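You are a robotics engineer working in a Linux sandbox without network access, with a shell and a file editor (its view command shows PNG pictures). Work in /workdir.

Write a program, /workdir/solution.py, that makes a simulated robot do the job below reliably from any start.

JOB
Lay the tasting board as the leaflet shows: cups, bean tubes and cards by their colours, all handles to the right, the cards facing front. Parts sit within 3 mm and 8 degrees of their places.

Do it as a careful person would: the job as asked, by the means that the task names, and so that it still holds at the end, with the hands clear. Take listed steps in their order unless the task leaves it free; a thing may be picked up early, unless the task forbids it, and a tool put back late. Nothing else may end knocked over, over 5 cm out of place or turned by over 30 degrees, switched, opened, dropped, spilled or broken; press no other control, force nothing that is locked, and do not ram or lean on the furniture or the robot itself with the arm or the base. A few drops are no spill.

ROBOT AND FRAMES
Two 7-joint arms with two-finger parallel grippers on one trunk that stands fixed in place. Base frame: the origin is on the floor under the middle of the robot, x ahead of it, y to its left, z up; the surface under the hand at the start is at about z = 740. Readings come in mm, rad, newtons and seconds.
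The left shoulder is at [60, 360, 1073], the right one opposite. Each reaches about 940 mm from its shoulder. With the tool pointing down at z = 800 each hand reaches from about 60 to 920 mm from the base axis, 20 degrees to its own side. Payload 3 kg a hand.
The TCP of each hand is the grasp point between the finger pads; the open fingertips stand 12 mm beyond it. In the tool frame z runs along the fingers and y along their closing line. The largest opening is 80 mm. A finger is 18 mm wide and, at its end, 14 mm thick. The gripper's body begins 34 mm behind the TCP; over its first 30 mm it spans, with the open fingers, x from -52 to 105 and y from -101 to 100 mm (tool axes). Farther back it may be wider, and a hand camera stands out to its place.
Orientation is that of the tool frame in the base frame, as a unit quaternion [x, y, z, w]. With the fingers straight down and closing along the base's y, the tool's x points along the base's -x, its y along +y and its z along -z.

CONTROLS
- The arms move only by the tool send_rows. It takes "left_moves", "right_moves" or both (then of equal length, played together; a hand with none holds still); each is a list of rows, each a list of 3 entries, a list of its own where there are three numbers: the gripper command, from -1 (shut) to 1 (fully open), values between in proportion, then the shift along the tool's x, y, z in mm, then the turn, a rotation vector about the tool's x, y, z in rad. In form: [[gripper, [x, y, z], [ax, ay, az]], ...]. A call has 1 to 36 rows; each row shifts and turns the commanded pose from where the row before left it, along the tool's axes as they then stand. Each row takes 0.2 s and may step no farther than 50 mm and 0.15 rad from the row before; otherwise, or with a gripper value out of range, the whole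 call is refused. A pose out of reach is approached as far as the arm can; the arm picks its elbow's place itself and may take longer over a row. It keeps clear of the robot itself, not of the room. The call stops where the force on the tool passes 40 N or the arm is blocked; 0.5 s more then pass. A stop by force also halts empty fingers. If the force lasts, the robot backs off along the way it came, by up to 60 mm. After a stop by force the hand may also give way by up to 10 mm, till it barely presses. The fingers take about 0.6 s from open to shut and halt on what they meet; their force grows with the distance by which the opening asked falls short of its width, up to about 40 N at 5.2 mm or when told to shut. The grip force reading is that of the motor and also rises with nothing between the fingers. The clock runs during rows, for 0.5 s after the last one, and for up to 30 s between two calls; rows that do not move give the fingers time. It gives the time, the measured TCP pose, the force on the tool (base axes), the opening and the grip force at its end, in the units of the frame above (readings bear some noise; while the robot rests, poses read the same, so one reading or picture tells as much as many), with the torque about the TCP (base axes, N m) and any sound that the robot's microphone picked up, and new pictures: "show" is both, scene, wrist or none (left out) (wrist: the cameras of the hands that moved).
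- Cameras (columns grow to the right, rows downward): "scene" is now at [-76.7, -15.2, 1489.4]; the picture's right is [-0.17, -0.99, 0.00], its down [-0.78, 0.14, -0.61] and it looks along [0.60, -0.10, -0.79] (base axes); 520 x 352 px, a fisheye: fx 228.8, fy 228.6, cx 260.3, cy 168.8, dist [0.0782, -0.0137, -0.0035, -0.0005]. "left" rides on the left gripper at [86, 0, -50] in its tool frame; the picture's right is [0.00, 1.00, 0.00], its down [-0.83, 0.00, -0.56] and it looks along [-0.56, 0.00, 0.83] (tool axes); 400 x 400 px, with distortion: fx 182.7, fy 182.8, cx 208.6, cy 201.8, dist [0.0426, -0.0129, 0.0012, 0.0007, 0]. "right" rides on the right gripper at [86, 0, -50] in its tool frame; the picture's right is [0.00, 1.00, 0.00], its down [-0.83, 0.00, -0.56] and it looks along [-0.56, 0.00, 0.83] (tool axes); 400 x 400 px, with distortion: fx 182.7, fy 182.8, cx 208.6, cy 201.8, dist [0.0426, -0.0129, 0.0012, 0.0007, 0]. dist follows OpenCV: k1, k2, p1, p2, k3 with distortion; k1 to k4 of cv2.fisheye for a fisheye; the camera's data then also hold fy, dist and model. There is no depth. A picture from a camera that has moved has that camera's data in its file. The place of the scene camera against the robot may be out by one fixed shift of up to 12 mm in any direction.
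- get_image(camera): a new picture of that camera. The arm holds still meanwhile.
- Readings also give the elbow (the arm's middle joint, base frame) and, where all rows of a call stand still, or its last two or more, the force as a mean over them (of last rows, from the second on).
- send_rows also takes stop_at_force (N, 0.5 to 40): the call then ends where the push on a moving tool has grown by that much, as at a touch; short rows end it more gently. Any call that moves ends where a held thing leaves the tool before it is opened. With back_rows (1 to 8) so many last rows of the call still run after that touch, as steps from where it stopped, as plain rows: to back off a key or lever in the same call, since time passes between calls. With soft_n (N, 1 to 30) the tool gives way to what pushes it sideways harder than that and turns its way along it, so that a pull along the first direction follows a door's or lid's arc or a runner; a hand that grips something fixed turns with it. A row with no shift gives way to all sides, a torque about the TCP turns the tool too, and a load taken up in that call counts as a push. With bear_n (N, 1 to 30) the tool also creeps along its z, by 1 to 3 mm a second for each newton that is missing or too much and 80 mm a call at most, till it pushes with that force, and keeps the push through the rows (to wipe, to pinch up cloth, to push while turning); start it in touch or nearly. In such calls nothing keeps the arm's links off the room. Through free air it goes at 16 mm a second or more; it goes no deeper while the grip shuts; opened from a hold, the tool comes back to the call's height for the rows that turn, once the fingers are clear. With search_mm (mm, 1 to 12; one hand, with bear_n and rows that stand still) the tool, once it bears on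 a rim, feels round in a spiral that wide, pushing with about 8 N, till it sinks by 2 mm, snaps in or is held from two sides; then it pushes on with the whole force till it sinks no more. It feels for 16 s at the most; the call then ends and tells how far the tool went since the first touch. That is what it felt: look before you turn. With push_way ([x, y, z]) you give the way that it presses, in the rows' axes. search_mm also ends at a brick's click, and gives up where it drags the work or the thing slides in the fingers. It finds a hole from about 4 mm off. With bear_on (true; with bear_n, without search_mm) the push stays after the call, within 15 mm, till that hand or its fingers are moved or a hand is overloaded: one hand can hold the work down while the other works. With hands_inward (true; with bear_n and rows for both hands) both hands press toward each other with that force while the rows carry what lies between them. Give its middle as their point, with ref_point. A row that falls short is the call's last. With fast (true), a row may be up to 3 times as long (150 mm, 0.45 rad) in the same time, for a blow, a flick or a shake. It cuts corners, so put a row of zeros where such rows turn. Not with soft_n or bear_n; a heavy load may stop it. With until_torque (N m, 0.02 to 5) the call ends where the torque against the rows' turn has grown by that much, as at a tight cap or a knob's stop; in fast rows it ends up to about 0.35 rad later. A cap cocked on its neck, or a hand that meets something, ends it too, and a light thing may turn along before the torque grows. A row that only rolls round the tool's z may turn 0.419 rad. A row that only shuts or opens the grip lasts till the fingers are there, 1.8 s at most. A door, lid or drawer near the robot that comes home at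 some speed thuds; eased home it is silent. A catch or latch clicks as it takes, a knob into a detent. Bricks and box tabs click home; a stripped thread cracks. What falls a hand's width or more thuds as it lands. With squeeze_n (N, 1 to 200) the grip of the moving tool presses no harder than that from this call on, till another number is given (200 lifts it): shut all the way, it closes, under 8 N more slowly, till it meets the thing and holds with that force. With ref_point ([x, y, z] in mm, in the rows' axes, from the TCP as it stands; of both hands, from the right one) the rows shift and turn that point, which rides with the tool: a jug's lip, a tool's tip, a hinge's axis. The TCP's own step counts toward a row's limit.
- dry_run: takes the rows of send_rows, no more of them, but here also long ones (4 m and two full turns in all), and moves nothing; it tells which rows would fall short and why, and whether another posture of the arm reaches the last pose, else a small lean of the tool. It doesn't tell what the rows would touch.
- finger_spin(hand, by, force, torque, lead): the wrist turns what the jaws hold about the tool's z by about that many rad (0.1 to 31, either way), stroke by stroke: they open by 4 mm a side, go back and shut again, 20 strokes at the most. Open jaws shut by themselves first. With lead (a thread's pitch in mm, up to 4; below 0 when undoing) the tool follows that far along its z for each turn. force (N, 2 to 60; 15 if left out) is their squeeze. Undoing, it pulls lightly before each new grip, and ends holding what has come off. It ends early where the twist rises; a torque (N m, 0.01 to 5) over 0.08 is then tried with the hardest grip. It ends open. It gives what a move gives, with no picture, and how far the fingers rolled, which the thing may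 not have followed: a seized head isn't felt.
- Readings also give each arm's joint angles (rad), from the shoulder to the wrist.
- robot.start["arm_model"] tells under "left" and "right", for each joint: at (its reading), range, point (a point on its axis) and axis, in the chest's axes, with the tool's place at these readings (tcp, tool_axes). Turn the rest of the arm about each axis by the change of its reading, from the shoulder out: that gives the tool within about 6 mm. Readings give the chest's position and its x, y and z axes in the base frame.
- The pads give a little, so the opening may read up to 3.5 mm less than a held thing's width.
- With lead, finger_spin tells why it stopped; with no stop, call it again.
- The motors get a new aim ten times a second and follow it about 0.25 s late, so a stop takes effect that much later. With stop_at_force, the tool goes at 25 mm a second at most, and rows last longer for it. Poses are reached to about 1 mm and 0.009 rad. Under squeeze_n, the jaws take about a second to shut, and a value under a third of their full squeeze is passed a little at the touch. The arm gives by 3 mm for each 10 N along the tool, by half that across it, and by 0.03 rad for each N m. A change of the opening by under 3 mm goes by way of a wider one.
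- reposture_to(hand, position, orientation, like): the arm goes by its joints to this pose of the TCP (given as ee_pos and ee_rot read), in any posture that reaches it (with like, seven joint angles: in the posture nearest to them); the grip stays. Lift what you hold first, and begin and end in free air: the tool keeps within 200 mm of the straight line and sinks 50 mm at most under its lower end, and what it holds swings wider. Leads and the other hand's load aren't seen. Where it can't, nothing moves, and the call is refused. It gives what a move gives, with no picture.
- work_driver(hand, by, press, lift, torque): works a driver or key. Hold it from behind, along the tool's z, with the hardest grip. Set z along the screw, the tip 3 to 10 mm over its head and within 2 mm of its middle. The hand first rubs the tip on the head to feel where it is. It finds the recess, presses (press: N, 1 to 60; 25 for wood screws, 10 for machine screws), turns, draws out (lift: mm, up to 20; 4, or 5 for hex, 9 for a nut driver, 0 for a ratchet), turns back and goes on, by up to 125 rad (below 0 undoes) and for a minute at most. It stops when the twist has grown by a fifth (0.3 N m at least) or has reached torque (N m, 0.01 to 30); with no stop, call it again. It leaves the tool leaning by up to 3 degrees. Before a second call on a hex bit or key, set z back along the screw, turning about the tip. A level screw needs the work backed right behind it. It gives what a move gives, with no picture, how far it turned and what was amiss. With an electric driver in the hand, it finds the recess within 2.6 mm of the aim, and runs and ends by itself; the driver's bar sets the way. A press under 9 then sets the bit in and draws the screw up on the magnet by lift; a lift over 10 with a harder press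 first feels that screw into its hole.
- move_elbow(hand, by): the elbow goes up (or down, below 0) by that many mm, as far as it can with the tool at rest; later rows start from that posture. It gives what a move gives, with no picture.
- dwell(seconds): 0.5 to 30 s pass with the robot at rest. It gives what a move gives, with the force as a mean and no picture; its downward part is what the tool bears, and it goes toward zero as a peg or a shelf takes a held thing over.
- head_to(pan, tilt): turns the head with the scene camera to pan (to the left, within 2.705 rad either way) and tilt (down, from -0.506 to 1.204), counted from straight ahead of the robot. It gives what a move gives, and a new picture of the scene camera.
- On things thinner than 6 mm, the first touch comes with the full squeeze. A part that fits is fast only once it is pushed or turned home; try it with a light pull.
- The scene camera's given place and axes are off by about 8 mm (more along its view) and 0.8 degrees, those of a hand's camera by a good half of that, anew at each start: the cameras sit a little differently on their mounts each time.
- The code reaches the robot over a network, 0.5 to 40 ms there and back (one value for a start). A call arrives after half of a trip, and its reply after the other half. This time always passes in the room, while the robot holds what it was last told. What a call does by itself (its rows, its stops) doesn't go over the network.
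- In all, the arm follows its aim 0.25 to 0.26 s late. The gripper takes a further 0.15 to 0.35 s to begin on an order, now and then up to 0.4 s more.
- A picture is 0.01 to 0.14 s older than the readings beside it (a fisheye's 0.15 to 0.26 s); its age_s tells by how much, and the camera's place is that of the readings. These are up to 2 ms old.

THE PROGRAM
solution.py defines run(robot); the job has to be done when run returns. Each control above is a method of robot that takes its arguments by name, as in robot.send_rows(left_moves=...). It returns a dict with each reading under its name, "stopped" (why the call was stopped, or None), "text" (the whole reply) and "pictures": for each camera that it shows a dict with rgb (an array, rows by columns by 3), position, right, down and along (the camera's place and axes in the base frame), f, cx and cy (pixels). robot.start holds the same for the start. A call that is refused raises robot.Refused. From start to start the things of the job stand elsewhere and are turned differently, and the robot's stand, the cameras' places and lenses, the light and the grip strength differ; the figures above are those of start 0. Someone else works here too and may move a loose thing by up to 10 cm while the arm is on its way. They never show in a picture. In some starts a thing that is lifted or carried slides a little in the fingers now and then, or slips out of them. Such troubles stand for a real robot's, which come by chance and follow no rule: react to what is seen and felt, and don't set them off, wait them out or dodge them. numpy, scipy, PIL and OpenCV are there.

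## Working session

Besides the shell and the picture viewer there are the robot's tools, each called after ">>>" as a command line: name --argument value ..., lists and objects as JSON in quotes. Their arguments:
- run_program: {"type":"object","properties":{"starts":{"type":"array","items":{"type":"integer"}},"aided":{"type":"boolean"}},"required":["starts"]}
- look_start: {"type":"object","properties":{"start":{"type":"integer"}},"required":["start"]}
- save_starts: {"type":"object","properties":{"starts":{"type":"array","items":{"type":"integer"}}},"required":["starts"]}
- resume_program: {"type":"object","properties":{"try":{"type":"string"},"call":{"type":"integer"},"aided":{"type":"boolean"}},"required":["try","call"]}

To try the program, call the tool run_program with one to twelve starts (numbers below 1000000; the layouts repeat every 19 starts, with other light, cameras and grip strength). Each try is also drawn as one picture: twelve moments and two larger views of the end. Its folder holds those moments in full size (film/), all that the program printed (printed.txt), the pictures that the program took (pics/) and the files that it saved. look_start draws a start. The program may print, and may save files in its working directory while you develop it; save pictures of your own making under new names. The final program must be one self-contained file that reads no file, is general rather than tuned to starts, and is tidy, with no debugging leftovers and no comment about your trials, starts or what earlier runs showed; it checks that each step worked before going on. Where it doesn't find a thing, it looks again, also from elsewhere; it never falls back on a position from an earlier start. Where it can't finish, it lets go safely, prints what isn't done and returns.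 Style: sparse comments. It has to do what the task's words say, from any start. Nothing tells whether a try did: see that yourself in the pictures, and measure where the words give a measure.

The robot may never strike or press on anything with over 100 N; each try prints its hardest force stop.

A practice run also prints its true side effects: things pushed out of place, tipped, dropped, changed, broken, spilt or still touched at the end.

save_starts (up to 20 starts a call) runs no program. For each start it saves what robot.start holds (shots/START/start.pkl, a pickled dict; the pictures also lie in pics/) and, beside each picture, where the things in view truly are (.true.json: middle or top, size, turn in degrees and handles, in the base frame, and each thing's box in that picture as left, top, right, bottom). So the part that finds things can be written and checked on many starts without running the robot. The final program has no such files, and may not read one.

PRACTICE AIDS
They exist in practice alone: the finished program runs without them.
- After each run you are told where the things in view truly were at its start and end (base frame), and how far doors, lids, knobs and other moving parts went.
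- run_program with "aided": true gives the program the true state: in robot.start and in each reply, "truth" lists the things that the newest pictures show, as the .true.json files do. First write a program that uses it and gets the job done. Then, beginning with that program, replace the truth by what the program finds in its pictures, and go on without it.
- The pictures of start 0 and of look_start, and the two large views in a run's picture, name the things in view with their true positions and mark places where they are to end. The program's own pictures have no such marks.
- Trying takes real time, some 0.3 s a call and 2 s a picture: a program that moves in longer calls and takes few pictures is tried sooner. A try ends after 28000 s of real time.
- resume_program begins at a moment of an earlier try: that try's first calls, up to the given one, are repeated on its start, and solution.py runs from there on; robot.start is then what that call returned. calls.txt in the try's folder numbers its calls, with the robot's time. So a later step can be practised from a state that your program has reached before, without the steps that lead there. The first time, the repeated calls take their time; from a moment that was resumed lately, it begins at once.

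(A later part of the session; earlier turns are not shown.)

```bash
cd /workdir && cat src/a_head* src/b_things* src/c_arm*
```

```text
"""Lays the tasting board in the leaflet's order: cards, tubes, glasses, sugar dish, cups, spoons.

Lengths are in mm, angles in degrees, poses are 4 x 4 matrices in the base frame.
The board's frame lies in the middle of its top, x to its right and y to its back.
"""
import itertools
from dataclasses import dataclass
from functools import cached_property, partial

import cv2
import numpy as np
from scipy import ndimage
from scipy.optimize import least_squares
from scipy.spatial import cKDTree
from scipy.spatial.transform import Rotation


class Trouble(Exception):
    """A step did not work."""


class EmptyHand(Trouble):
    """The fingers closed on nothing, or lost what they held."""


class SeatMissed(Trouble):
    """The board may no longer be where it was."""


# ---------------------------------------------------------------- geometry

def norm(v):
    return np.linalg.norm(v, axis=-1)


def unit(v):
    return v / np.maximum(norm(v), 1e-9)[..., None]


def wrap(angle):
    return (angle + 180) % 360 - 180


def shift(x=0.0, y=0.0, z=0.0):
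    v = np.stack(np.broadcast_arrays(x, y, z), -1)
    T = np.tile(np.eye(4), v.shape[:-1] + (1, 1))
    T[..., :3, 3] = v
    return T


def turn(x=0.0, y=0.0, z=0.0):
    v = np.stack(np.broadcast_arrays(x, y, z), -1)
    T = np.tile(np.eye(4), v.shape[:-1] + (1, 1))
    T[..., :3, :3] = Rotation.from_rotvec(v.reshape(-1, 3), degrees=True).as_matrix().reshape(v.shape + (3,))
    return T


def inv(T):
    return np.linalg.inv(T)


def apply(T, points):
    return points @ np.swapaxes(T[..., :3, :3], -1, -2) + T[..., None, :3, 3]


def rotvec(T):
    return Rotation.from_matrix(T[..., :3, :3]).as_rotvec(degrees=True)


def heading(T):
    return np.degrees(np.arctan2(T[..., 1, 0] - T[..., 0, 1], T[..., 0, 0] + T[..., 1, 1]))


def lean(T):
    return np.degrees(np.arccos(np.clip(T[..., 2, 2], -1, 1)))


def gap(A, B):
    return norm(A[..., :3, 3] - B[..., :3, 3])


def blend(A, B, share):
    step = inv(A) @ B
    return A @ shift(*share * step[:3, 3]) @ turn(*share * rotvec(step))


def grid(*axes):
    return np.stack(np.meshgrid(*axes, indexing="ij"), -1).reshape(-1, len(axes)).astype(float)


def spaced(lo, hi, step):
    return np.linspace(lo, hi, int(np.ceil(abs(hi - lo) / step)) + 1)


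def ring(radius, z, count):
    a = (np.arange(count) + 0.5) * 2 * np.pi / count
    return np.c_[radius * np.cos(a), radius * np.sin(a), np.full(count, float(z))]


def maximise(value, spread, stages, count=160, prior=0.004):
    """Cross-entropy search, drawn towards zero by the prior; value(x, stage) rates many rows of parameters at once."""
    random = np.random.default_rng(0)
    size = len(spread)
    mean, cov = np.zeros(size), np.eye(size)
    for stage in stages:
        x = random.multivariate_normal(mean, cov + 1e-5 * np.eye(size), count, method="cholesky")
        x[0] = mean
        x *= np.greater(spread, 0)
        best = x[np.argsort(prior * (x * x).sum(1) - value(x * spread, stage))[:count // 10]]
        mean = np.average(best, 0, np.arange(len(best), 0, -1.0) ** 2)
        cov = 0.1 * cov + 0.9 * np.cov(best.T)
    return mean * spread


def best_of(results):
    return max(results, key=lambda result: result[1])


DOWN = turn(y=180)


def tool_pose(position, yaw=0.0, pitch=0.0):
    """Fingers down; a positive pitch points them away from the camera's side."""
    return shift(*position) @ turn(z=yaw) @ DOWN @ turn(y=-pitch)


# ---------------------------------------------------------------- the board and its parts

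TABLE_ABOUT = 740.0
BOARD_HALF = np.array([200.0, 105.0])
BOARD_THICK = 24.0
MAT_THICK = 8.0
REST_THICK = 16.0
COLUMNS = {"red": -136.0, "green": -28.0, "blue": 80.0}
ORDER = ("card", "tube", "glass", "dish", "cup", "spoon")
COLOURED = ("card", "tube", "cup")
SPINS_FREELY = ("tube", "glass", "dish")

# A part's frame lies at its foot with z up; x runs along a card or towards a handle, and a card faces -y.
SEATS = {"card": (0, 82, -14), "tube": (28, 30, -18), "glass": (-22, 30, -10),
         "dish": (84, -38, -10), "cup": (-6, -38, -10), "spoon": (0, -87, -2.5)}
HEIGHT = {"card": 62, "tube": 86, "glass": 72, "dish": 42, "cup": 52, "spoon": 5.5}
PROFILE = {"tube": ((0, 86), (11, 11)), "glass": ((0, 72), (19.5, 23.2)),
           "dish": ((0, 42), (21.5, 25)), "cup": ((0, 15, 32, 52), (17, 22, 25.5, 27.5))}
CUP_HANDLE = grid([30, 35, 40, 45], [-3.5, 3.5], spaced(24, 48, 6))
BOWL = np.concatenate([ring(r, 0, round(50 * r)) for r in spaced(0.1, 0.8, 0.1)]) * [13.5, 9, 0] - [33, 0, 0]
RIM_RINGS = np.array([ring(r, 5.5, 24) for r in (0.6, 0.92, 1.22)]) * [13.5, 9, 1] - [33, 0, 0]
NECK = np.array([grid(spaced(-15, 1, 2), [y], [3]) for y in (-6, 0, 6)])
TURNED_OVER = shift(z=6) @ turn(x=180)      # a spoon, about its length


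def radius(kind, z):
    return np.interp(z, *PROFILE[kind])


def surface(kind):
    if kind == "card":
        return grid(spaced(-30, 30, 6), [-1, 1], spaced(0, 62, 7))
    if kind == "spoon":
        return np.r_[grid(spaced(-20, 46, 6), [-3, 3], [1, 4]), ring(1, 6, 12) * [13, 8.5, 1] - [33, 0, 0], [[-33, 0, 0]]]
    top = HEIGHT[kind]
    rings = [ring(radius(kind, z), z, int(radius(kind, z) * 0.9)) for z in spaced(0, top, 10)]
    rings += [ring(radius(kind, top) / 2, z, 6) for z in (0, top)]
    return np.concatenate(rings + [CUP_HANDLE] * (kind == "cup"))


SURFACE = {kind: surface(kind) for kind in ORDER}
HOLDERS = {"card": grid(spaced(-31, 31, 6), [-8, 0, 8], [10]), "tube": np.r_[ring(15, 18, 16), ring(15, 9, 16)],
           "spoon": grid([-36, -28, 32, 40], [-12, 0, 12], [0])}


def middle(kind):
    return shift(z=HEIGHT[kind] / 2)


def lowest(kind, pose):
    return apply(pose, SURFACE[kind])[:, 2].min()


def resting(kind, attitude):
    """The part's pose in that attitude, on a level surface and with its middle over the origin."""
    T = attitude @ inv(middle(kind))
    return shift(z=-lowest(kind, T)) @ T


def fallen(kind):
    if kind == "card":
        return [resting(kind, turn(x=side)) for side in (-90, 90)]
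    if kind == "spoon":
        return [TURNED_OVER]
    taper = np.degrees(np.arctan2(radius(kind, HEIGHT[kind]) - radius(kind, 0), HEIGHT[kind]))
    return [resting(kind, turn(y=90 - taper) @ turn(z=spin)) for spin in ((-62, 62) if kind == "cup" else (0,))]


FALLEN = {kind: fallen(kind) for kind in ORDER}


def is_face_down(kind, pose):
    return kind == "spoon" and pose[2, 2] < 0


def levelled(kind, pose):
    """The pose turned about the part's middle into the nearest attitude in which it can rest."""
    up = pose[2, :3]
    ups = np.array([T[2, :3] for T in [np.eye(4)] + FALLEN[kind]])
    if kind in SPINS_FREELY:
        ups = np.c_[np.outer(norm(ups[:, :2]), unit(up[:2])), ups[:, 2]]
    wanted = ups[(ups @ up).argmax()]
    angle = np.degrees(np.arccos(min(wanted @ up, 1)))
    return pose @ middle(kind) @ turn(*unit(np.cross(wanted, up)) * angle) @ inv(middle(kind))


@dataclass(eq=False)
class Part:
    kind: str
    colour: str = None
    pose: np.ndarray = None         # None while it is not known where the part is
    last_seen: np.ndarray = None    # the room that it then filled last, which the hands keep out of
    trust: float = 1.0              # grows each time that several views confirm a pose that a single one put in doubt

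    def __str__(self):
        return f"{self.colour} {self.kind}" if self.colour else self.kind

    @property
    def paint(self):
        return "pale" if self.kind == "spoon" else self.colour

    def points(self):
        return apply(self.pose, SURFACE[self.kind])

    def centre(self):
        return (self.pose @ middle(self.kind))[:3, 3]


def deviation(kind, pose, wanted):
    """Distance and angle between two poses of a part; a card is taken at its slot, in which it may lean."""
    point = shift(z=7) if kind == "card" else middle(kind)
    error = inv(wanted @ point) @ pose @ point
    return norm(error[:3, 3]), lean(error) if kind in SPINS_FREELY else norm(rotvec(error))


# ---------------------------------------------------------------- arms

SIDE = {"left": 1, "right": -1}
CAMERA_AT = np.array([86.0, 0.0, -50.0])
CAMERA_AXIS = np.array([-0.5623, 0.0, 0.8269])
FULL_OPENING = 80.0

# Palm, rear box, camera, its stalk and the wrist, as boxes in the tool frame.
HAND_BOXES = np.array([[[-20, -102, -112], [20, 102, -35]], [[-53, -18, -86], [-20, 18, -46]],
                       [[74, -16, -86], [112, 16, -48]], [[20, -6, -100], [74, 6, -68]],
                       [[-70, -92, -165], [48, 48, -108]], [[-65, -65, -290], [65, 65, -165]]], float)


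def box_skin(lo, hi, step):
    points = grid(*(spaced(a, b, step) for a, b in zip(lo, hi)))
    return points[((points == lo) | (points == hi)).any(1)]


HAND_SKIN = np.concatenate([box_skin(*box, step) for box, step in zip(HAND_BOXES, (21, 21, 21, 32, 45, 65))])


def finger_skin(opening):
    half = opening / 2
    return np.concatenate([grid([-9, 9], [s * half, s * (half + thick)], [z])
                           for s in (-1, 1) for z, thick in ((12, 14.5), (-5, 20), (-23, 26))])


def box_distance(offset, half):
    return norm(np.maximum(np.abs(offset) - half, 0))


def clearance(tool, points, opening):
    """Least distance to the points from the hand's body, and from its fingers."""
    q = (points - tool[:3, 3]) @ tool[:3, :3]
    q = q[(np.abs(q[:, 0] - 22) < 115) & (np.abs(q[:, 1]) < 125) & (q[:, 2] < 35)]
    body = box_distance(q[:, None] - HAND_BOXES.mean(1), np.ptp(HAND_BOXES, axis=1) / 2)
    half = np.c_[np.full(len(q), 9.5), np.interp(q[:, 2], [-23, 12], [13, 7.3]), np.full(len(q), 23.5)]
    fingers = box_distance(np.c_[q[:, 0], np.abs(q[:, 1]) - opening / 2 - half[:, 1], q[:, 2] + 11.5], half)
    return body.min(initial=23), fingers.min(initial=23)


def wound(p):
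    """Tool poses from rows of position, yaw and tilt."""
    x, y, z, yaw, roll, pitch = np.moveaxis(p, -1, 0)
    return shift(x, y, z) @ turn(z=yaw) @ DOWN @ turn(roll, pitch)


def paced(line, step):
    """Tool poses along a line of unwound poses, one a row, with a soft start and end."""
    legs = np.diff(line, axis=0)
    rows = np.r_[0, np.cumsum(np.maximum(norm(legs[:, :3]) / step, (np.abs(legs[:, 3]) + norm(legs[:, 4:])) / 8))]
    for count in itertools.count(1):
        speeds = np.minimum(np.minimum(np.arange(count), np.arange(count)[::-1]) + 1, 3) / 3
        if speeds.sum() >= rows[-1]:
            at = np.cumsum(speeds) / speeds.sum() * rows[-1]
            return list(wound(np.stack([np.interp(at, rows, column) for column in line.T], 1)))


class Arm:
    def __init__(self, robot, name):
        self.robot, self.name, self.side = robot, name, SIDE[name]
        self.shoulder = np.add(robot.start["chest position"], robot.start["arm_model"][name]["point"][0])
        self.home = tool_pose((340, 400 * self.side, TABLE_ABOUT + 590))
        self.reply = robot.start
        self.aim = self.pose()
        self.opening = FULL_OPENING
        self.load = None            # the part in the fingers
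        self.held = None            # its pose in the tool frame
        self.gravity = None         # the way down in the tool frame when it was taken
        self.mount = np.eye(4)      # the camera's true pose in the frame of its given one
        self.white = None           # the camera's colour cast

    def pose(self):
        T = shift(*self.reply[self.name + "_ee_pos"])
        T[:3, :3] = Rotation.from_quat(self.reply[self.name + "_ee_rot"]).as_matrix()
        return T

    def width(self):
        return self.reply[self.name + "_width"]

    def flange(self, tools):
        return tools[..., :3, 3] - 207 * tools[..., :3, 2] - self.shoulder

    def easiest_yaw(self, tools):
        flange = self.flange(tools)
        return np.degrees(np.arctan2(flange[..., 1], flange[..., 0])) - 45 * self.side

    def twist(self, tools):
        return wrap(heading(tools @ DOWN) - self.easiest_yaw(tools))

    def strain(self, tools):
        """A cost for each tool pose: 0 in easy reach, infinite where the arm cannot get."""
        flange, z = self.flange(tools), tools[..., :3, 2]
        reach = np.hypot(norm(np.cross(flange, z)) - 88, (flange * z).sum(-1))
        outward = (unit(flange[..., :2]) * z[..., :2]).sum(-1)
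        excess = np.maximum([(reach - 665) / 42, (360 - norm(flange)) / 55, (outward - 0.6) / 0.22], 0)
        cost = (excess ** 2).sum(0) + np.maximum(np.abs(self.twist(tools)) / 35 - 3.4, 0) ** 2
        return np.where((excess > 1).any(0), np.inf, cost)

    def unwound(self, start, end):
        """Two poses as rows of position, yaw and tilt, with the yaw counted the way the wrist can turn."""
        ends = np.array([start, end])
        yaw = self.easiest_yaw(ends) + self.twist(ends)
        if abs(wrap(yaw[1] - yaw[0])) < 25:
            yaw[1] = yaw[0] + wrap(yaw[1] - yaw[0])
        return np.c_[ends[:, :3, 3], yaw, rotvec(inv(turn(z=yaw) @ DOWN) @ ends)[:, :2]]

    def rows(self, poses):
        """Rows through the poses, rounded as the robot rounds them, and the aim that they end at."""
        grip = float(np.clip(self.opening / 40 - 1, -1, 1))
        aim, rows = self.aim, []
        for pose in poses:
            step = inv(aim) @ pose
            move, spin = step[:3, 3].round(1), np.radians(rotvec(step)).round(3)
            rows.append([grip, move.tolist(), spin.tolist()])
            aim = aim @ shift(*move) @ turn(*np.degrees(spin))
        return {self.name + "_moves": rows}, aim

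    def can_reach(self, *tools):
        """Asks the robot whether the hand could go through these poses from where it is."""
        lines = (self.unwound(a, b) for a, b in zip((self.aim,) + tools, tools))
        poses = [T for line in lines for T in wound(np.linspace(*line, 4)[1:])]
        try:
            return "would fall short" not in self.robot.dry_run(**self.rows(poses)[0])["text"]
        except self.robot.Refused:
            return False

    def follow(self, poses, **options):
        """Runs through the poses, one a row; returns why it was stopped, if it was."""
        for first in range(0, len(poses), 36):
            rows, aim = self.rows(poses[first:first + 36])
            self.reply = self.robot.send_rows(**rows, **options)
            why = self.reply["stopped"] or ("out of reach" if "out of reach" in self.reply["text"] else None)
            self.aim = self.pose() if why else aim
            if why:
                return why
        return None

    def run(self, poses):
        why = self.follow(poses + poses[-1:])
        if why:
            raise Trouble(f"the {self.name} arm stopped: {why}")

    def move(self, goal, step=44.0):
        self.run(paced(self.unwound(self.aim, goal), step))

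    def raise_elbow(self):
        """The elbow creeps outward in long reaches, where it could meet a wall."""
        across = unit(np.cross([0, 0, 1], self.flange(self.aim)))
        if abs((self.reply[self.name + "_elbow"] - self.shoulder) @ across) > 70:
            self.reply = self.robot.move_elbow(hand=self.name, by=200)

    def set_fingers(self, opening):
        self.opening = opening
        for _ in range(3):
            if not self.follow([self.aim] * 3):
                return

    def settle(self, target, tolerance=0.5, **options):
        """Trims the aim sideways until the measured place is the target's."""
        for _ in range(4):
            error = target[:2, 3] - self.pose()[:2, 3]
            if norm(error) < tolerance:
                return
            self.follow([shift(*np.clip(0.7 * error, -3, 3)) @ self.aim], **options)

    def feel_down(self, height, force=4.0, step=4.0):
        """Lowers the hand to that height or till it touches, slowly at the end; returns why it was stopped, if it was."""
        way = max(self.pose()[2, 3] - height, 0.1)
        quick = max(way - 5, 0)
        drops = np.r_[spaced(0, quick, step)[1:], spaced(quick, way, 1.3)[1:]]
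        return self.follow(list(shift(z=-drops) @ self.aim), stop_at_force=force)

    def viewpoint(self, target, height, yaw=0.0, pitch=-20.0):
        """A tool pose in reach whose camera looks at the target from that height."""
        T = tool_pose((0, 0, 0), yaw, pitch)
        axis = T[:3, :3] @ CAMERA_AXIS
        T[:3, 3] = target + axis * height / axis[2] - T[:3, :3] @ CAMERA_AT
        for _ in range(60):
            if self.strain(T) < 0.5:
                break
            T[:2, 3] += 12 * unit(self.shoulder[:2] + (450, 0) - T[:2, 3])
        return T

    def look(self):
        return View(self.robot.get_image(camera=self.name)["pictures"][self.name], self)
```

```bash
cd /workdir && cat src/d_view* src/e_find*
```

```text
# ---------------------------------------------------------------- pictures

def blur(image, sigma):
    return cv2.GaussianBlur(image, (0, 0), sigma)


def disc(radius):
    return cv2.getStructuringElement(cv2.MORPH_ELLIPSE, (2 * round(radius) + 1,) * 2)


def sample(image, uv, method=cv2.INTER_LINEAR):
    count = uv.size // 2
    flat = np.zeros((count // 1024 + 1, 1024, 2), np.float32)
    flat.reshape(-1, 2)[:count] = uv.reshape(-1, 2)
    values = cv2.remap(image, flat, None, method, borderMode=cv2.BORDER_REPLICATE)
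    return values.reshape(-1, *image.shape[2:])[:count].reshape(uv.shape[:-1] + image.shape[2:])


def chroma(rgb):
    """Redness and blueness, whatever the brightness."""
    ln = np.log(rgb + 4)
    return ln[..., ::2] - ln[..., 1:2]


class View:
    """A hand camera's picture; it follows the arm's current estimate of the camera's mount."""

    def __init__(self, picture, arm):
        self.arm, self.tool, self.width = arm, arm.pose(), arm.width()
        self.rgb = picture["rgb"].astype(np.float32)
        self.given = shift(*picture["position"])
        self.given[:3, :3] = np.stack([picture["right"], picture["down"], picture["along"]], 1)
        self.optics = [float(v) for v in (picture["f"], picture["fy"], picture["cx"] - 0.5, picture["cy"] - 0.5,
                                          *picture["dist"][:4])]
        self.mask_fingers()

    @property
    def camera(self):
        return self.given @ self.arm.mount

    def lens(self, x, y, z):
        fx, fy, cx, cy, k1, k2, p1, p2 = self.optics
        z = np.maximum(z, 0.01)
        x, y = x / z, y / z
        r2 = np.minimum(x * x + y * y, 3)
        gain = 1 + r2 * (k1 + k2 * r2) + 2 * p1 * np.clip(y, -2, 2) + 2 * p2 * np.clip(x, -2, 2)
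        return np.stack([(x * gain + p2 * r2) * fx + cx, (y * gain + p1 * r2) * fy + cy], -1)

    def project(self, points):
        camera = self.camera
        return self.lens(*np.moveaxis((points - camera[:3, 3]) @ camera[:3, :3], -1, 0))

    def mask_fingers(self):
        inner = self.width / 2
        solids = [grid([-20, 20], [-100, 100], [-34])]
        for side in (-1, 1):
            solids.append(grid([-9.5, 9.5], [side * (inner - 1), side * (inner + 15)], [-7, 12]))
            solids.append(np.r_[grid([-10, 10], [side * (inner + 6), side * (inner + 16)], [-4]),
                                grid([-11, 11], [side * (inner + 8), side * (inner + 27)], [-20, -36])])
        hand = np.zeros(self.rgb.shape[:2], np.uint8)
        for solid in solids:
            cv2.fillConvexPoly(hand, cv2.convexHull(self.project(apply(self.tool, solid)).round().astype(np.int32)), 1)
        hand = cv2.dilate(hand, disc(12 if self.arm.white is None else 2))
        self.free = np.pad(1 - hand[3:-3, 3:-3], 3)

    def sees(self, uv):
        return sample(self.free, uv, cv2.INTER_NEAREST) > 0

    @cached_property
    def ridges(self):
        """Edges as doubled-angle vectors of even strength, sharp and in two degrees of blur."""
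        ln = np.log(self.rgb + 12)
        layers = np.dstack([blur(ln.mean(2), 0.8), blur(ln[..., ::2] - ln[..., 1:2], 1.1)])
        gx, gy = cv2.Scharr(layers, -1, 1, 0), cv2.Scharr(layers, -1, 0, 1)
        field = np.dstack([(gx * gx - gy * gy).sum(2), 2 * (gx * gy).sum(2)])
        energy = norm(field)
        field *= (self.free / (blur(cv2.dilate(energy, np.ones((5, 5))), 1) + 9 * np.percentile(energy, 25)))[..., None]
        field -= blur(field, 4)
        return field * 1.4, blur(field, 1.0) * 2.0, blur(field, 1.8) * 3.2

    @cached_property
    def paint(self):
        a, b = np.moveaxis(chroma(blur(self.rgb, 0.6)) - self.arm.white, -1, 0).astype(np.float32)
        excess = {"red": np.minimum(a - 0.15, a + 1.5 * b - 0.08), "green": np.minimum(-a - 0.04, -b - 0.3 * a - 0.02),
                  "blue": np.minimum(b, 0.5 * b - a) - 0.09, "brown": 2 * np.minimum(-b - 0.6 * a - 0.08, a - 0.1),
                  "pale": 2.5 * (0.2 - np.maximum(np.abs(a), np.abs(b)))}
        return {colour: np.clip(value / 0.2, 0, 1) for colour, value in excess.items()}

    def near_paint(self, colour):
        return np.minimum(8 * blur(self.paint[colour], 8), 1)

    def glints(self):
        light = np.log(blur(self.rgb.min(2), 1.1) + 12)
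        xx, yy, xy = (cv2.Sobel(light, -1, *order) for order in ((2, 0), (0, 2), (1, 1)))
        return blur(cv2.dilate(np.maximum(-(xx + yy) / 2 - np.hypot((xx - yy) / 2, xy), 0), disc(3)), 1.5)

    def warmth(self):
        return (chroma(self.rgb) - self.arm.white).astype(np.float32) @ np.float32([1, -1])

    def brightest(self):
        light = blur(self.rgb.mean(2), 1.5)
        return (light > 0.72 * np.percentile(light, 85)).astype(np.float32)


def overlay(views, layer, points):
    """The mean of a layer over the views that see each point, and how many do."""
    total = count = 0
    for view in views:
        uv = view.project(points)
        seen = view.sees(uv)
        total, count = total + (sample(layer(view), uv) * seen if seen.any() else 0.0 * seen), count + seen
    return total / np.maximum(count, 1), count


def agreement(views, points):
    """How alike the views show the bright spots among these points."""
    lights = [sample(view.rgb, uv).mean(1) ** 2 for view in views for uv in [view.project(points)] if view.sees(uv).all()]
    return norm(sum((unit(light - light.mean()) for light in lights), np.zeros(len(points)))) / max(len(lights), 1)


# ---------------------------------------------------------------- the board's pose and the cameras' mounts

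CELL = 4.0
FLOOR_PLAN = grid(np.arange(0, 1200, CELL), np.arange(-1000, 1000, CELL), [0]).reshape(300, 500, 3)


def cells(points):
    """Indices into a map of the floor plan."""
    return tuple(np.clip((points[..., k] - FLOOR_PLAN[0, 0, k]) / CELL + 0.5, 0, FLOOR_PLAN.shape[k] - 1).astype(int) for k in (0, 1))


def board_edges():
    """Rows of point, outward normal and the colour contrast that falls across the edge."""
    contrast = {"red": (1, -0.5, -0.5), "green": (-1, 1, 0), "blue": (-1, 0, 1)}
    rows = []
    for s in (-1, 1):
        for colour, x in COLUMNS.items():
            rows += [(x + t, -68 + 4 * s, 0.3, 0, s, 0, *contrast[colour]) for t in spaced(-42, 42, 8)]
            rows += [(x + 46 * s, -68 + t, 0.3, s, 0, 0, *contrast[colour]) for t in (-1.2, 0, 1.2)]
            rows += [(x + t, 82 + 8.3 * s, 0.3, 0, s, 0, 0.2, 0.6, -0.8) for t in spaced(-26, 26, 9)]
            rows += [(x + 31.3 * s, 82 + t, 0.3, s, 0, 0, 0.2, 0.6, -0.8) for t in (-5.5, 5.5)]
        rows += [(t, 105 * s, 0, 0, s, 0, -0.33, -0.33, -0.33) for t in spaced(-190, 190, 10)]
        rows += [(200 * s, t, 0, s, 0, 0, -0.33, -0.33, -0.33) for t in spaced(-95, 95, 10)]
    return np.array(rows, float)


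BOARD_EDGES = board_edges()


def guess_board(views, height):
    """The reddest rectangle of the board's size, but for a half turn, and how much it stands out."""
    redness, count = overlay(views, lambda v: np.clip(chroma(v.rgb)[..., 0] - np.median(chroma(v.rgb)[..., 0]), -0.3, 0.3),
                             FLOOR_PLAN + (0, 0, height))
    window = grid(*[np.arange(-64, 65) * CELL] * 2, [0]).reshape(129, 129, 3)
    best = 0, None
    for yaw in range(0, 180, 3):
        outside = (np.abs(apply(turn(z=-yaw), window)[..., :2]) - BOARD_HALF).max(-1)
        inner, rim = (outside < 0) & (outside > -50), (outside >= 0) & (outside < 28)
        response = cv2.filter2D(redness, -1, inner / inner.sum() - rim / rim.sum())
        if response.max() > best[0]:
            best = response.max(), shift(*FLOOR_PLAN.reshape(-1, 3)[response.argmax(), :2], height) @ turn(z=yaw)
    return best[::-1]


def match_board(view, board, reach):
    points, normals = apply(board, BOARD_EDGES[:, :3]), BOARD_EDGES[:, 3:6] @ board[:3, :3].T
    uv = view.project(points)
    along = unit(view.project(points + np.cross([0, 0, 0.5], normals)) - uv)
    across = along[:, ::-1] * [1, -1]
    across *= np.sign(((view.project(points + normals / 2) - uv) * across).sum(1, keepdims=True))
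    s = np.arange(-reach - 2, reach + 2.01, 0.25)
    line = uv[:, None] + across[:, None] * s[:, None]
    profile = sum(sample(view.rgb, line + along[:, None] * k, cv2.INTER_CUBIC) for k in (-0.7, 0, 0.7)) / 3
    fall = -4 * ndimage.gaussian_filter1d((profile * BOARD_EDGES[:, None, 6:]).sum(-1), 3, axis=1, order=1)
    best = fall[:, 8:-8].argmax(1) + 8
    left, peak, right = (fall[np.arange(len(best)), best + k] for k in (-1, 0, 1))
    offset = s[best] + 0.125 * np.clip((left - right) / (left - 2 * peak + right - 1e-9), -1, 1)
    is_outline = BOARD_EDGES[:, 2] == 0
    usable = view.sees(uv) & (~is_outline | (((view.camera[:3, 3] - points) * normals).sum(1) < -5))
    found = usable & (peak > 3) & (peak >= np.maximum(left, right))
    return found, (uv + across * offset[:, None])[found], across[found], usable.sum()


def fit_board(views, board, arms=(), reaches=(10, 7, 5, 3, 2)):
    """Refines the board's pose, and the mounts of the given arms; also returns the share of edges that fit."""
    for reach in reaches:
        matches = [match_board(view, board, reach) for view in views]
        mounts = [arm.mount for arm in arms]

        def place(x):
            for arm, mount, change in zip(arms, mounts, x[4:].reshape(-1, 6)):
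                arm.mount = mount @ shift(*change[:3]) @ turn(*change[3:])
            return board @ shift(x[0], x[1], x[3] if arms else 0) @ turn(z=x[2])

        def residuals(x):
            points = apply(place(x), BOARD_EDGES[:, :3])
            errors = [((view.project(points[found]) - at) * across).sum(1)
                      for view, (found, at, across, _) in zip(views, matches)]
            return np.concatenate(errors + [0.02 * x])

        fit = least_squares(residuals, np.zeros(4 + 6 * len(arms)), loss="cauchy", f_scale=max(reach / 5, 0.5), max_nfev=25)
        board = place(fit.x)
    return board, (np.abs(fit.fun[:-len(fit.x)]) < 0.8).sum() / max(sum(m[3] for m in matches), 30)


def colour_cast(views, board):
    wood = apply(board, grid(spaced(-180, 180, 6), [-8, -4, 0, 60], [0]))
    colours = [sample(view.rgb, uv)[view.sees(uv)] for view in views for uv in [view.project(wood)]]
    return np.median(chroma(np.concatenate(colours)), 0) - (0.30, -0.16)


# ---------------------------------------------------------------- edge models of the parts

# An edge shows against the background only, also on a near face, from any side, or where the cup does not hide it.
# A patch tests the paint of a face.
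OUTLINE, CREASE, CLEAR, HANDLE, PATCH = range(5)


def mesh_edges(rings, modes, painted, step):
    """Rows of middle, vector, left and right face normal, mode, left and right paint for a stack of rings."""
    rings = np.asarray(rings, float)
    around, up = np.roll(rings, -1, 1) - rings, np.diff(rings, axis=0)
    normals = unit(np.cross(around[:-1] + around[1:], up))
    rows = []

    def add(start, vector, stride, *rest):
        count = max(round(norm(vector) / stride), 1)
        rows.extend(np.hstack([start + vector * (k + 0.5) / count, vector / count, *rest]) for k in range(count))

    for i, j in np.ndindex(normals.shape[:2]):
        if normals[i, j - 1] @ normals[i, j] < 0.9999:
            add(rings[i, j], up[i, j], 1.5 * step, normals[i, j - 1], normals[i, j], OUTLINE, painted[i], painted[i])
        if i:
            add(rings[i, j], around[i, j], step, normals[i, j], normals[i - 1, j], modes[i], painted[i], painted[i - 1])
    return np.array(rows)


def lathe(profile, step, squash=1.0, x=0.0):
    """The profile lists radius, height, the ring's mode and whether the band above it is painted."""
    profile = [(1, profile[0][1], OUTLINE, 0)] + profile + [(1, profile[-1][1], OUTLINE, 0)]
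    count = int(np.clip(2 * np.pi * max(p[0] for p in profile) / step, 8, 36))
    rings = [ring(r / np.cos(np.pi / count) ** 0.7, z, count) * [1, squash, 1] + [x, 0, 0] for r, z, _, _ in profile]
    return mesh_edges(rings, [p[2] for p in profile], [p[3] for p in profile], step)


def rod(path, mode, paint, step):
    """The path lists x, z, half the width and half the thickness."""
    path = np.array(path, float)
    ways = unit(np.gradient(path[:, :2], axis=0))
    c, s, _ = ring(1, 0, 6 if step > 8 else 10).T
    rings = [np.c_[x + dz * t * c, w * s, z - dx * t * c] for (x, z, w, t), (dx, dz) in zip(path, ways)]
    edges = mesh_edges(rings, [OUTLINE] * len(path), [paint] * len(path), step)
    edges[:, 12] = mode
    return edges


def patches(points, vector, normal, painted):
    return np.array([[*p, *vector, *normal, *normal, PATCH, painted, 0] for p in points])


def frame(half, low, high, y):
    return [(-half, y, low), (-half, y, high), (half, y, high), (half, y, low)]


def edge_model(kind, step):
    if kind == "card":
        rings = [frame(1, 30, 32, -1), frame(26, 23.4, 56.5, -1), frame(29.8, 0, 62, -1), frame(29.8, 0, 62, 1), frame(1, 30, 32, 1)]
        label = grid([-18, 0, 18], [0], [30, 40, 52])
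        pieces = [mesh_edges(rings, [OUTLINE, CREASE, OUTLINE, OUTLINE], [0, 1, 1, 1], step),
                  patches(label, (0, 0, 12), (0, -1, -0.35), 0), patches(label, (0, 0, 12), (0, 1, -0.35), 1)]
    elif kind == "tube":
        pieces = [lathe([(11.4, 0, OUTLINE, 0), (10.85, 46, CREASE, 1), (10.85, 74.85, CREASE, 0), (9.4, 85.85, CREASE, 0)], step)]
    elif kind == "glass":
        pieces = [lathe([(19.6, 0, CLEAR, 0), (23.7, 72.3, CLEAR, 0), (21.3, 72.3, CLEAR, 0)], step)]
    elif kind == "dish":
        pieces = [lathe([(21.5, 0, OUTLINE, 0), (23, 20, OUTLINE, 0), (25, 41.2, OUTLINE, 0), (23.5, 43.2, OUTLINE, 0),
                         (21.6, 41.7, CREASE, 0)], step)]
    elif kind == "cup":
        a = np.radians(spaced(-115, 115, 6 * step))
        pieces = [lathe([(15.7, 0, OUTLINE, 1), (18.5, 7, OUTLINE, 1), (22.7, 20, OUTLINE, 1), (25.2, 34, OUTLINE, 1),
                         (28.2, 51.5, OUTLINE, 1), (26.7, 53, OUTLINE, 1), (24.5, 52.2, CREASE, 0)], step),
                  rod(np.c_[32 + 8.8 * np.cos(a), 36 + 9.6 * np.sin(a), np.full((len(a), 2), (3.15, 3.6))], HANDLE, 1, step)]
    elif kind == "spoon":
        pieces = [lathe([(6.5, 1.6, OUTLINE, 0), (13.5, 6.05, CREASE, 0)], step, 0.675, -32.9),
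                  rod([(-19.7, 3.5, 2.3, 1), (37.3, 2.7, 4.3, 1), (45.9, 2.7, 2.85, 1), (46.9, 2.7, 0.3, 0.3)], OUTLINE, 0, step),
                  patches(grid([-33, 0, 15, 28, 40], [0], [3]), (0, 6, 0), (0, 0, 1), 1)]
    else:
        # A spoon's back looks narrower, for its sides mirror the ground.
        pieces = [lathe([(5.5, -0.4, OUTLINE, 0), (11.2, 4.8, OUTLINE, 0)], step, 0.53, -34),
                  rod([(-19.7, 1.1, 1.7, 1), (37.3, 1.7, 4, 1), (45.6, 1.7, 2.85, 1), (46.6, 1.7, 0.3, 0.3)], OUTLINE, 0, step),
                  patches(grid([-33, 0, 15, 28, 40], [0], [1]), (0, 6, 0), (0, 0, -1), 1)]
    return np.concatenate(pieces).astype(np.float32)


FINE = {kind: edge_model(kind, 4) for kind in ORDER + ("spoon's back",)}
COARSE = {kind: edge_model(kind, 7 if "spoon" in kind else 12) for kind in FINE}
TYPICAL_SCORE = {"card": 0.6, "tube": 0.52, "glass": 0.38, "dish": 0.26, "cup": 0.64, "spoon": 0.25}
CLEAR_MATCH, FAIR_MATCH, FAINT_MATCH = 0.8, 0.58, 0.38    # as shares of the typical score

# The leaflet leans back from its lower edge; its outline and its dark picture of the laid board mark it.
LEAFLET_LEAN = turn(x=-30)
LEAFLET_EDGES = np.concatenate([
    mesh_edges(apply(LEAFLET_LEAN @ shift(x), np.array([frame(1, low + 20, low + 22, 0), frame(half, low, high, 0),
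                                                       frame(half + 1, low - 1, high + 1, 0)])), [OUTLINE, CREASE], [0, 0], 12)
    for x, half, low, high in ((0, 210, 0, 297), (134.5, 60.5, 13, 76), (0, 67.5, 93, 181))]).astype(np.float32)
LEAFLET_SURFACE = apply(LEAFLET_LEAN, grid(spaced(-212, 212, 12), [0], spaced(0, 300, 12)))


# ---------------------------------------------------------------- finding parts in pictures

def edges_of(kind, pose, models=FINE):
    return models["spoon's back" if is_face_down(kind, pose) else kind]


def behind_cup(points, eyes):
    rays = points + unit(eyes[:, None] - points) * np.array([6, 14, 22, 32])[:, None, None, None]
    return ((rays[..., 2] < HEIGHT["cup"]) & (np.hypot(rays[..., 0], rays[..., 1]) < radius("cup", rays[..., 2]))).any(0)


def evidence(view, edges, colour, poses, level):
    """For each pose, the support that the view gives to its edges, and their length in pixels."""
    M = (inv(view.camera) @ poses).astype(np.float32)
    eye = -np.einsum("nij,ni->nj", M[:, :3, :3], M[:, :3, 3])
    left, right = (eye @ n.T > (n * edges[:, :3]).sum(1) for n in (edges[:, 6:9], edges[:, 9:12]))
    mode = edges[:, 12]
    shown = (left ^ right) | (left & ((mode == CREASE) | (mode == PATCH))) | (mode == CLEAR)
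    shown[:, mode == HANDLE] &= ~behind_cup(edges[mode == HANDLE, :3], eye)
    i, j = np.nonzero(shown)
    M, rows = M[i, :3], edges[j]
    points = np.einsum("nij,nj->in", M[:, :, :3], rows[:, :3]) + M[:, :, 3].T
    uv = view.lens(*points)
    along = 8 * (view.lens(*(points + np.einsum("nij,nj->in", M[:, :, :3], rows[:, 3:6]) / 8)) - uv)
    length = np.hypot(*along.T) + 1e-6
    c, s = along.T / length
    doubled = c * c - s * s, 2 * c * s
    ridge = sample(view.ridges[level], uv)
    support, penalty = -ridge[:, 0] * doubled[0] - ridge[:, 1] * doubled[1], 0
    length *= view.sees(uv)
    is_patch = rows[:, 12] == PATCH
    if colour:
        aside = np.c_[s, -c] * (1.2 + 0.5 * level)
        one, other = (sample(view.paint[colour], at) for at in (uv + aside, uv - aside))
        if colour in COLUMNS:
            support = 0.6 * (support + (rows[:, 13] * left[i, j] - rows[:, 14] * right[i, j]) * (one - other))
        penalty = np.bincount(i, 0.5 * is_patch * length * np.abs((one + other) / 2 - rows[:, 13]), len(poses))

    def balanced(weights):
        """A sum in which the prevailing direction counts less, so that straight lines alone match badly."""
        total, u, v = (np.bincount(i, weights * ~is_patch * k, len(poses)) for k in (1, *doubled))
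        return total - 0.75 * np.hypot(u, v)

    return balanced(support * length) - penalty, balanced(length)


def score(edges, colour, poses, views, level=0):
    def mean_support(some):
        support, length = np.sum([evidence(view, some, colour, poses, level) for view in views], 0)
        return support / (length + 40)

    if colour != "pale":
        return mean_support(edges)
    # A spoon's bowl and handle both have to be there.
    halves = mean_support(edges[edges[:, 0] < -19]), mean_support(edges[edges[:, 0] >= -19])
    return 0.75 * np.minimum(*halves) + 0.25 * np.maximum(*halves)


def refine(edges, colour, pose, views, pivot, spread, levels=(2, 2, 1, 1, 1, 0, 0, 0, 0), **options):
    """The best pose nearby, and its score; the spread gives the shifts and turns to try along the pivot's axes."""
    def nudged(x):
        return pivot @ shift(*x.T[:3]) @ turn(*x.T[3:]) @ inv(pivot) @ pose

    pose = nudged(maximise(lambda x, level: score(edges, colour, nudged(x), views, level), spread, levels, **options))
    return pose, score(edges, colour, pose[None], views)[0]


def fit(part, pose, views, spread, pivot=None, hidden=-9.0, **options):
    """Refines a pose of the part, by default about its middle and along level axes; also returns the match."""
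    if pivot is None:
        pivot = shift(*(pose @ middle(part.kind))[:3, 3]) @ turn(z=heading(pose))
    edges = edges_of(part.kind, pose)
    pose, value = refine(edges[edges[:, 2] > hidden], part.paint, pose, views, pivot, spread, **options)
    return pose, value / TYPICAL_SCORE[part.kind]


def fit_load(part, held, view, downs):
    """The pose in the tool frame of a held part, which may have slid along one of the ways and swung between the pads."""
    pads = view.tool @ shift(z=3)
    pose, match = fit(part, view.tool @ held, [view], (0.7, 0.5, 0.5, 0, 1, 0), pads, levels=(1, 1, 0, 0), prior=0.02)
    slides = np.unique(np.outer(spaced(0, 3 if part.kind == "spoon" else 30, 1.5), downs).reshape(-1, 3).round(), axis=0)
    tries = pads @ (shift(*slides.T)[:, None] @ turn(y=spaced(-24, 24, 2))).reshape(-1, 4, 4) @ shift(z=-3) @ held
    best = tries[score(edges_of(part.kind, pose), part.paint, tries, [view], 2).argmax()]
    slid, better = fit(part, best, [view], (0.8, 0.5, 1, 0, 1.5, 0), pads, levels=(2, 1, 1, 0, 0), prior=0.015)
    if better > max(match + 0.15, FAINT_MATCH):
        return inv(view.tool) @ slid
    return inv(view.tool) @ pose if match > CLEAR_MATCH else held


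def best_views(views, centre, count, size=35):
    """The nearest views that show most of a ball round the centre."""
    ball = centre + size * np.r_[ring(1, 0, 8), np.eye(3)[2:], np.zeros((1, 3))]
    shares = [view.sees(view.project(ball)).mean() for view in views]
    merits = [share ** 2 / norm(view.camera[:3, 3] - centre) for view, share in zip(views, shares)]
    return [views[i] for i in np.argsort(merits)[::-1][:count] if shares[i] >= 0.5 and merits[i] > 1 / 1100]


def sweep(edges, colour, attitudes, spots, views, keep):
    """The most promising poses, well apart, among all attitudes at all spots."""
    found, values = [], []
    tiles = np.unique(spots[:, :2] // 64, axis=0, return_inverse=True)[1].ravel()
    for tile in range(tiles.max(initial=-1) + 1):
        here = spots[tiles == tile]
        near = best_views(views, here.mean(0) + (0, 0, 20), 5, 50)
        if len(near) < 2:
            continue
        poses = (shift(*here.T)[:, None] @ attitudes).reshape(-1, 4, 4)
        for some, share in ((near[:2], 12), (near, 8)):
            value = score(edges, colour, poses, some, 2)
            order = np.argsort(-value)[:len(poses) // share + 12]
            poses, value = poses[order], value[order]
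        found += list(poses)
        values += list(value)
    kept = []
    for T in (found[i] for i in np.argsort(values)[::-1]):
        if len(kept) == keep:
            break
        if all(gap(T, other) > 14 or (T[:3, :3] * other[:3, :3]).sum() < 2.5 for other in kept):
            kept.append(T)
    return kept


def find_leaflet(views, behind):
    """The leaflet's pose, looked for round the given one, and its score."""
    tries = behind @ shift(*grid(spaced(-200, 200, 5), spaced(-70, 130, 4)).T)
    tries = (tries[:, None] @ turn(z=spaced(-15, 15, 3))).reshape(-1, 4, 4)
    near = best_views(views, behind[:3, 3] + (30, 0, 50), 6, 120)
    value = np.concatenate([score(LEAFLET_EDGES[::4], None, some, near[:3], 2) for some in np.array_split(tries, 10)])
    return best_of(refine(LEAFLET_EDGES, None, T, near, T, (4, 4, 2, 0, 0, 1.5)) for T in tries[np.argsort(-value)[:6]])
```

```bash
cd /workdir && cat src/f_scene*
```

```text
# ---------------------------------------------------------------- what is known of the table

def attitudes(kind, has_fallen):
    if kind == "spoon":
        return turn(z=np.arange(0, 360, 3)) @ (FALLEN[kind][0] if has_fallen else np.eye(4)) @ shift(32.5)
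    step = 12 if has_fallen else {"card": 15, "cup": 60}.get(kind, 360)
    return np.concatenate([turn(z=np.arange(0, 360, step)) @ T for T in (FALLEN[kind] if has_fallen else [np.eye(4)])])


def spin_spread(kind, pose, degrees):
    return 0 if kind in SPINS_FREELY and lean(pose) < 5 else degrees


def look_alikes(kind, pose):
    """Poses that are easily mistaken for this one."""
    if kind == "spoon":
        aside, yaw = grid(spaced(-3, 3, 1), spaced(-15, 15, 1)).T
        return pose @ shift(-32, aside) @ turn(z=yaw) @ shift(32)
    pivot = shift(*(pose @ (shift(z=60) if kind == "tube" else middle(kind)))[:3, 3])
    turns = turn(z=np.array([0, 180]))
    if kind == "tube" and lean(pose) > 30:
        rise, pitch = grid(spaced(-4, 8, 2), spaced(-24, 24, 2)).T
        turns = (turns[:, None] @ shift(z=rise) @ turn(*np.outer(np.cross(pose[:3, 2], (0, 0, 1)), pitch))).reshape(-1, 4, 4)
    return pivot @ turns @ inv(pivot) @ pose


def hollowness(views, pose):
    """Above zero where a spoon's hollow side is up: its rim is bright, and its gleam seems to float above the bowl."""
    above, below = (max(agreement(views, apply(pose, BOWL + (0, 0, z))) for z in levels) for levels in ((6, 8, 10), (2, 0, -2)))
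    rings = apply(pose, RIM_RINGS[:, None] + grid(spaced(-2, 2, 1), spaced(-1, 1, 1), [0])[:, None])
    inner, rim, outer = np.mean([np.log(sample(view.rgb, view.project(rings)).mean(-1) + 8) for view in views], 0)
    return above - below + np.median(rim - (inner + outer) / 2, 1).max() - 0.02


def telltale(kind, pose, views):
    """A factor on the match, for what a true part shows and its look-alikes lack."""
    if kind == "spoon":
        hollow = -hollowness(views, pose @ TURNED_OVER) if is_face_down(kind, pose) else hollowness(views, pose)
        # One spoon's bowl and the next one's handle look like a spoon, but for the neck.
        left, neck, right = np.stack([np.log(sample(view.rgb, view.project(apply(pose, NECK))) + 8) for view in views], 1)
        contrast = np.median(np.minimum(norm(neck - left), norm(neck - right)).mean(0))
        return np.clip(0.9 + 5 * hollow, 0.3, 1.25) * min(contrast / 0.15, 1)
    if kind == "dish":
        facing = [view for view in views if unit(view.camera[:3, 3] - pose[:3, 3]) @ pose[:3, 2] > 0.5]
        return 0.25 + overlay(facing, lambda view: view.paint["brown"], apply(pose, ring(9, 36, 8)))[0].mean() if facing else 0.6
    return 1.0


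class Scene:
    def __init__(self):
        self.board = None
        self.parts = [Part(kind, colour) for kind in COLOURED for colour in COLUMNS]
        self.parts += [Part("dish")] + [Part(kind) for kind in ("glass", "spoon") for _ in COLUMNS]
        self.fixtures = np.zeros((0, 3))                    # points on the leaflet and the cloth
        self.holders = []                                   # points on the empty holders of the tray
        self.missed = []                                    # sightings where the fingers closed on nothing
        self.ends = np.array([-np.inf, np.inf])             # of the table, along y; a wall may stand there
        self.inside = np.zeros(FLOOR_PLAN.shape[:2])        # distance from the table's edge
        self.bare = np.zeros(FLOOR_PLAN.shape[:2], bool)
        self.open = np.zeros(FLOOR_PLAN.shape[:2], bool)    # where a part can be

    @property
    def table(self):
        return TABLE_ABOUT if self.board is None else self.board[2, 3] - BOARD_THICK

    def over_board(self, points, margin=0.0):
        local = (points - self.board[:3, 3]) @ self.board[:3, :3]
        return (np.abs(local[..., :2]) < BOARD_HALF + margin).all(-1)

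    def seat(self, kind, column):
        x, y, z = SEATS[kind]
        return self.board @ shift(COLUMNS[column] + x, y, z)

    def known(self, without=None):
        return [part for part in self.parts if part.pose is not None and part is not without]

    def obstacles(self, without=None):
        lost = [part.last_seen for part in self.parts if part.pose is None and part.last_seen is not None]
        return np.concatenate([self.fixtures] + self.holders + lost + [part.points() for part in self.known(without)])

    def vacate(self, kind, pose):
        rest = REST_THICK if kind == "spoon" else MAT_THICK
        if kind in HOLDERS and lean(pose) < 15 and not self.over_board(pose[:3, 3]) and abs(pose[2, 3] - self.table - rest) < 3:
            self.holders.append(apply(pose, HOLDERS[kind]))

    def is_phantom(self, kind, pose):
        return sum(other.kind == kind and gap(other.pose, pose) < 12 for other in self.missed) > 2

    def doubt(self, part):
        self.missed.append(Part(part.kind, pose=part.pose))

    def move_board(self, pose):
        for part in self.known():
            if self.over_board(part.centre()):
                part.pose = pose @ inv(self.board) @ part.pose
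        self.board = pose

    def map_table(self, views, leaflet):
        plane = FLOOR_PLAN + (0, 0, self.table)
        bright, warmth = overlay(views, View.brightest, plane)[0] > 0.6, overlay(views, View.warmth, plane)[0]
        wide = ndimage.binary_opening(bright, disc(7)) | self.over_board(plane, 60)
        self.bare = ndimage.binary_opening(bright & (warmth > np.median(warmth[wide]) - 0.16), disc(2))
        top = np.zeros(self.bare.shape, np.uint8)
        cv2.fillConvexPoly(top, cv2.convexHull(cv2.findNonZero(wide.astype(np.uint8))), 1)
        self.inside = CELL * ndimage.distance_transform_edt(top)
        self.ends = plane[cells(self.board[:3, 3])[0], top[cells(self.board[:3, 3])[0]] > 0, 1][[0, -1]]

        # The cloth is the room that looks green from every side, above a wide green patch.
        def green(view):
            return cv2.dilate(view.paint["green"], disc(2))

        cloth = ndimage.binary_opening(overlay(views, green, plane)[0] > 0.7, disc(12))
        room = (plane[::2, ::2][cloth[::2, ::2]][:, None] + np.outer(spaced(8, 112, 13), [0, 0, 1])).reshape(-1, 3)
        self.fixtures = np.r_[room[overlay(views, green, room)[0] > 0.85], apply(leaflet, LEAFLET_SURFACE)]
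        x, y, _ = np.moveaxis(apply(inv(leaflet), plane), -1, 0)
        self.open = (self.inside > 10) & ~ndimage.binary_erosion(cloth, disc(4)) & ~((np.abs(x) < 205) & (y > 0))

    def hidden(self, kind, pose):
        """How much of the part's foot may be out of sight in a holder or a seat."""
        if kind == "spoon" or lean(pose) > 30:
            return -9.0
        if self.over_board(pose[:3, 3]):
            return max(self.board[2, 3] - pose[2, 3] - 3, -9.0)
        return 14.0 if kind in ("card", "tube") else -9.0

    def supports(self, kind, pose):
        """The heights of the surfaces on which the part may rest there."""
        off_seat = min(norm((pose - self.seat(kind, column))[:2, 3]) for column in COLUMNS)
        if off_seat < 6 if kind == "spoon" else off_seat < 4 and lean(pose) < 30:
            return self.board[2, 3] + np.array([SEATS[kind][2]])
        if self.over_board((pose @ middle(kind))[:3, 3]):
            return self.board[2, 3] + np.array([0, SEATS[kind][2]])
        return self.table + np.array([0, MAT_THICK, REST_THICK][:2 + (kind == "spoon")])

    def rests(self, kind, pose):
        """The poses near this one in which the part rests on a surface, each with how far it had to be raised."""
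        flat = levelled(kind, pose)
        rises = self.supports(kind, flat) - lowest(kind, flat)
        return [(shift(z=rise) @ flat, abs(rise)) for rise in rises if abs(rise) < max(10, np.abs(rises).min() + 1)]

    def measure(self, part, pose, views):
        """The pose near a rough one that several views agree on, and its match."""
        kind, hidden = part.kind, self.hidden(part.kind, pose)
        views = best_views(views, (pose @ middle(kind))[:3, 3], 6)
        if len(views) < 3:
            return pose, 0.0
        spin = spin_spread(kind, levelled(kind, pose), 6)
        pose, match = fit(part, pose, views, (3, 3, 2, 0, 0, spin), hidden=hidden, levels=(2, 1, 1, 1, 0), count=100)
        if match < 0.6 * FAINT_MATCH:
            return pose, match
        variants = look_alikes(kind, pose)
        pose = variants[score(edges_of(kind, pose), part.paint, variants, views, 0 if kind == "spoon" else 1).argmax()]
        if kind == "cup":
            variants = pose @ turn(z=np.arange(0, 360, 4))
            pose = variants[score(FINE[kind][FINE[kind][:, 12] == HANDLE], part.paint, variants, views, 1).argmax()]

        def rated(start, spread, pivot=None, **options):
            found, value = fit(part, start, views, spread, pivot, hidden, **options)
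            return found, value * telltale(kind, found, views)

        stands = kind == "spoon" or lean(levelled(kind, pose)) < 30
        play = 3 * (kind == "card" and stands)
        sides = (pose, pose @ TURNED_OVER)[:1 + (kind == "spoon")]
        rest, match = best_of(rated(T, (1.2 + rise / 3,) * 2 + (0, play, 0, spin / 2), levels=(2, 1, 1, 0, 0, 0), count=100)
                              for side in sides for T, rise in self.rests(kind, side))
        spread = (3, 3, 3, 0 if kind == "spoon" else 8, 8, 0 if kind in SPINS_FREELY else 4)
        propped, better = best_of(rated(side, spread, side @ middle(kind), levels=(2, 2, 1, 1, 1, 0, 0, 0)) for side in sides)
        margin = 0.25 if stands and is_face_down(kind, propped) == is_face_down(kind, rest) else 0.1
        if better > match + margin and lowest(kind, propped) > self.supports(kind, propped).min() - 2:
            return propped, better
        return rest, match

    def spots(self, part, views, region, turned):
        """Points on the ground where the pictures hint at such a part."""
        region = region & self.open
        for other in self.known():
            if other.kind in PROFILE:
                region = region & (norm(FLOOR_PLAN[..., :2] - other.centre()[:2]) > radius(other.kind, 30) + 4)
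        flat, on_board = FLOOR_PLAN + (0, 0, self.table), self.over_board(FLOOR_PLAN)
        covered = region & ~on_board & ndimage.binary_dilation(~self.bare, disc(3))
        rests = (MAT_THICK, REST_THICK) if part.kind == "spoon" else (MAT_THICK,)
        stands = lean(turned[0]) < 30
        spots = [flat[region & ~on_board], flat[region & on_board & (part.kind != "card" or not stands)] + (0, 0, BOARD_THICK)]
        spots = np.concatenate(spots + [flat[covered] + (0, 0, rest) for rest in rests])
        if part.kind == "spoon":
            hint, count = overlay(views, View.glints, spots + (0, 0, 4))
            return (spots[np.argsort(-hint * (count > 1))[:320], None] + grid([-1, 1], [-1, 1], [0])).reshape(-1, 3)
        if part.colour or (part.kind == "dish" and stands):
            hint, count = overlay(views, lambda view: view.near_paint(part.colour or "brown"),
                                  spots + (turned[0] @ middle(part.kind))[:3, 3] * (0, 0, 1))
        else:
            hint, count = overlay(views, lambda view: np.ones_like(view.free), spots)
        seats = np.array([self.seat(kind, column)[:3, 3] for kind in ORDER[:5] for column in COLUMNS])
        return np.r_[spots[(hint > 0.5) & (count > 2)], seats[region[cells(seats)] & stands]]

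    def search(self, part, views, region, wanted):
        """Poses where such a part seems to be, with their matches, best first."""
        found = []
        for has_fallen in (False, True)[:1 + len(FALLEN[part.kind])]:
            turned = attitudes(part.kind, has_fallen)
            edges = edges_of(part.kind, turned[0], COARSE)
            edges = edges[edges[:, 2] > (14 if part.kind in ("card", "tube") and not has_fallen else -9)]
            rough = sweep(edges, part.paint, turned, self.spots(part, views, region, turned), views, 4 + 4 * wanted)
            rough += [seat for seat in (self.seat(part.kind, column) for column in COLUMNS)
                      if not has_fallen and region[cells(seat[:3, 3])] and part.last_seen is not None]
            results, found = found + [self.measure(part, pose, views) for pose in rough], []
            for pose, match in sorted(results, key=lambda result: -result[1]):
                rivals = self.known() + [Part(part.kind, pose=other) for other, _ in found]
                is_taken = any(collide(Part(part.kind, pose=pose), other) for other in rivals)
                if match > FAINT_MATCH and not is_taken and not self.is_phantom(part.kind, pose):
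                    found.append((pose, match))
            if sum(match > CLEAR_MATCH for _, match in found) >= wanted:
                break
        return found


def depth_inside(part, points):
    x, y, z = apply(inv(part.pose), points).T
    if part.kind in PROFILE:
        return np.minimum(radius(part.kind, z) - np.hypot(x, y), np.minimum(z, HEIGHT[part.kind] - z)).max()
    return 8 - cKDTree(part.points()).query(points)[0].min() if part.kind == "spoon" else 0.0


def collide(a, b):
    """Whether two parts would fill the same room."""
    if norm(a.centre() - b.centre()) > 100:
        return False
    return norm(a.centre() - b.centre()) < 15 or max(depth_inside(a, b.points()), depth_inside(b, a.points())) > 5
```

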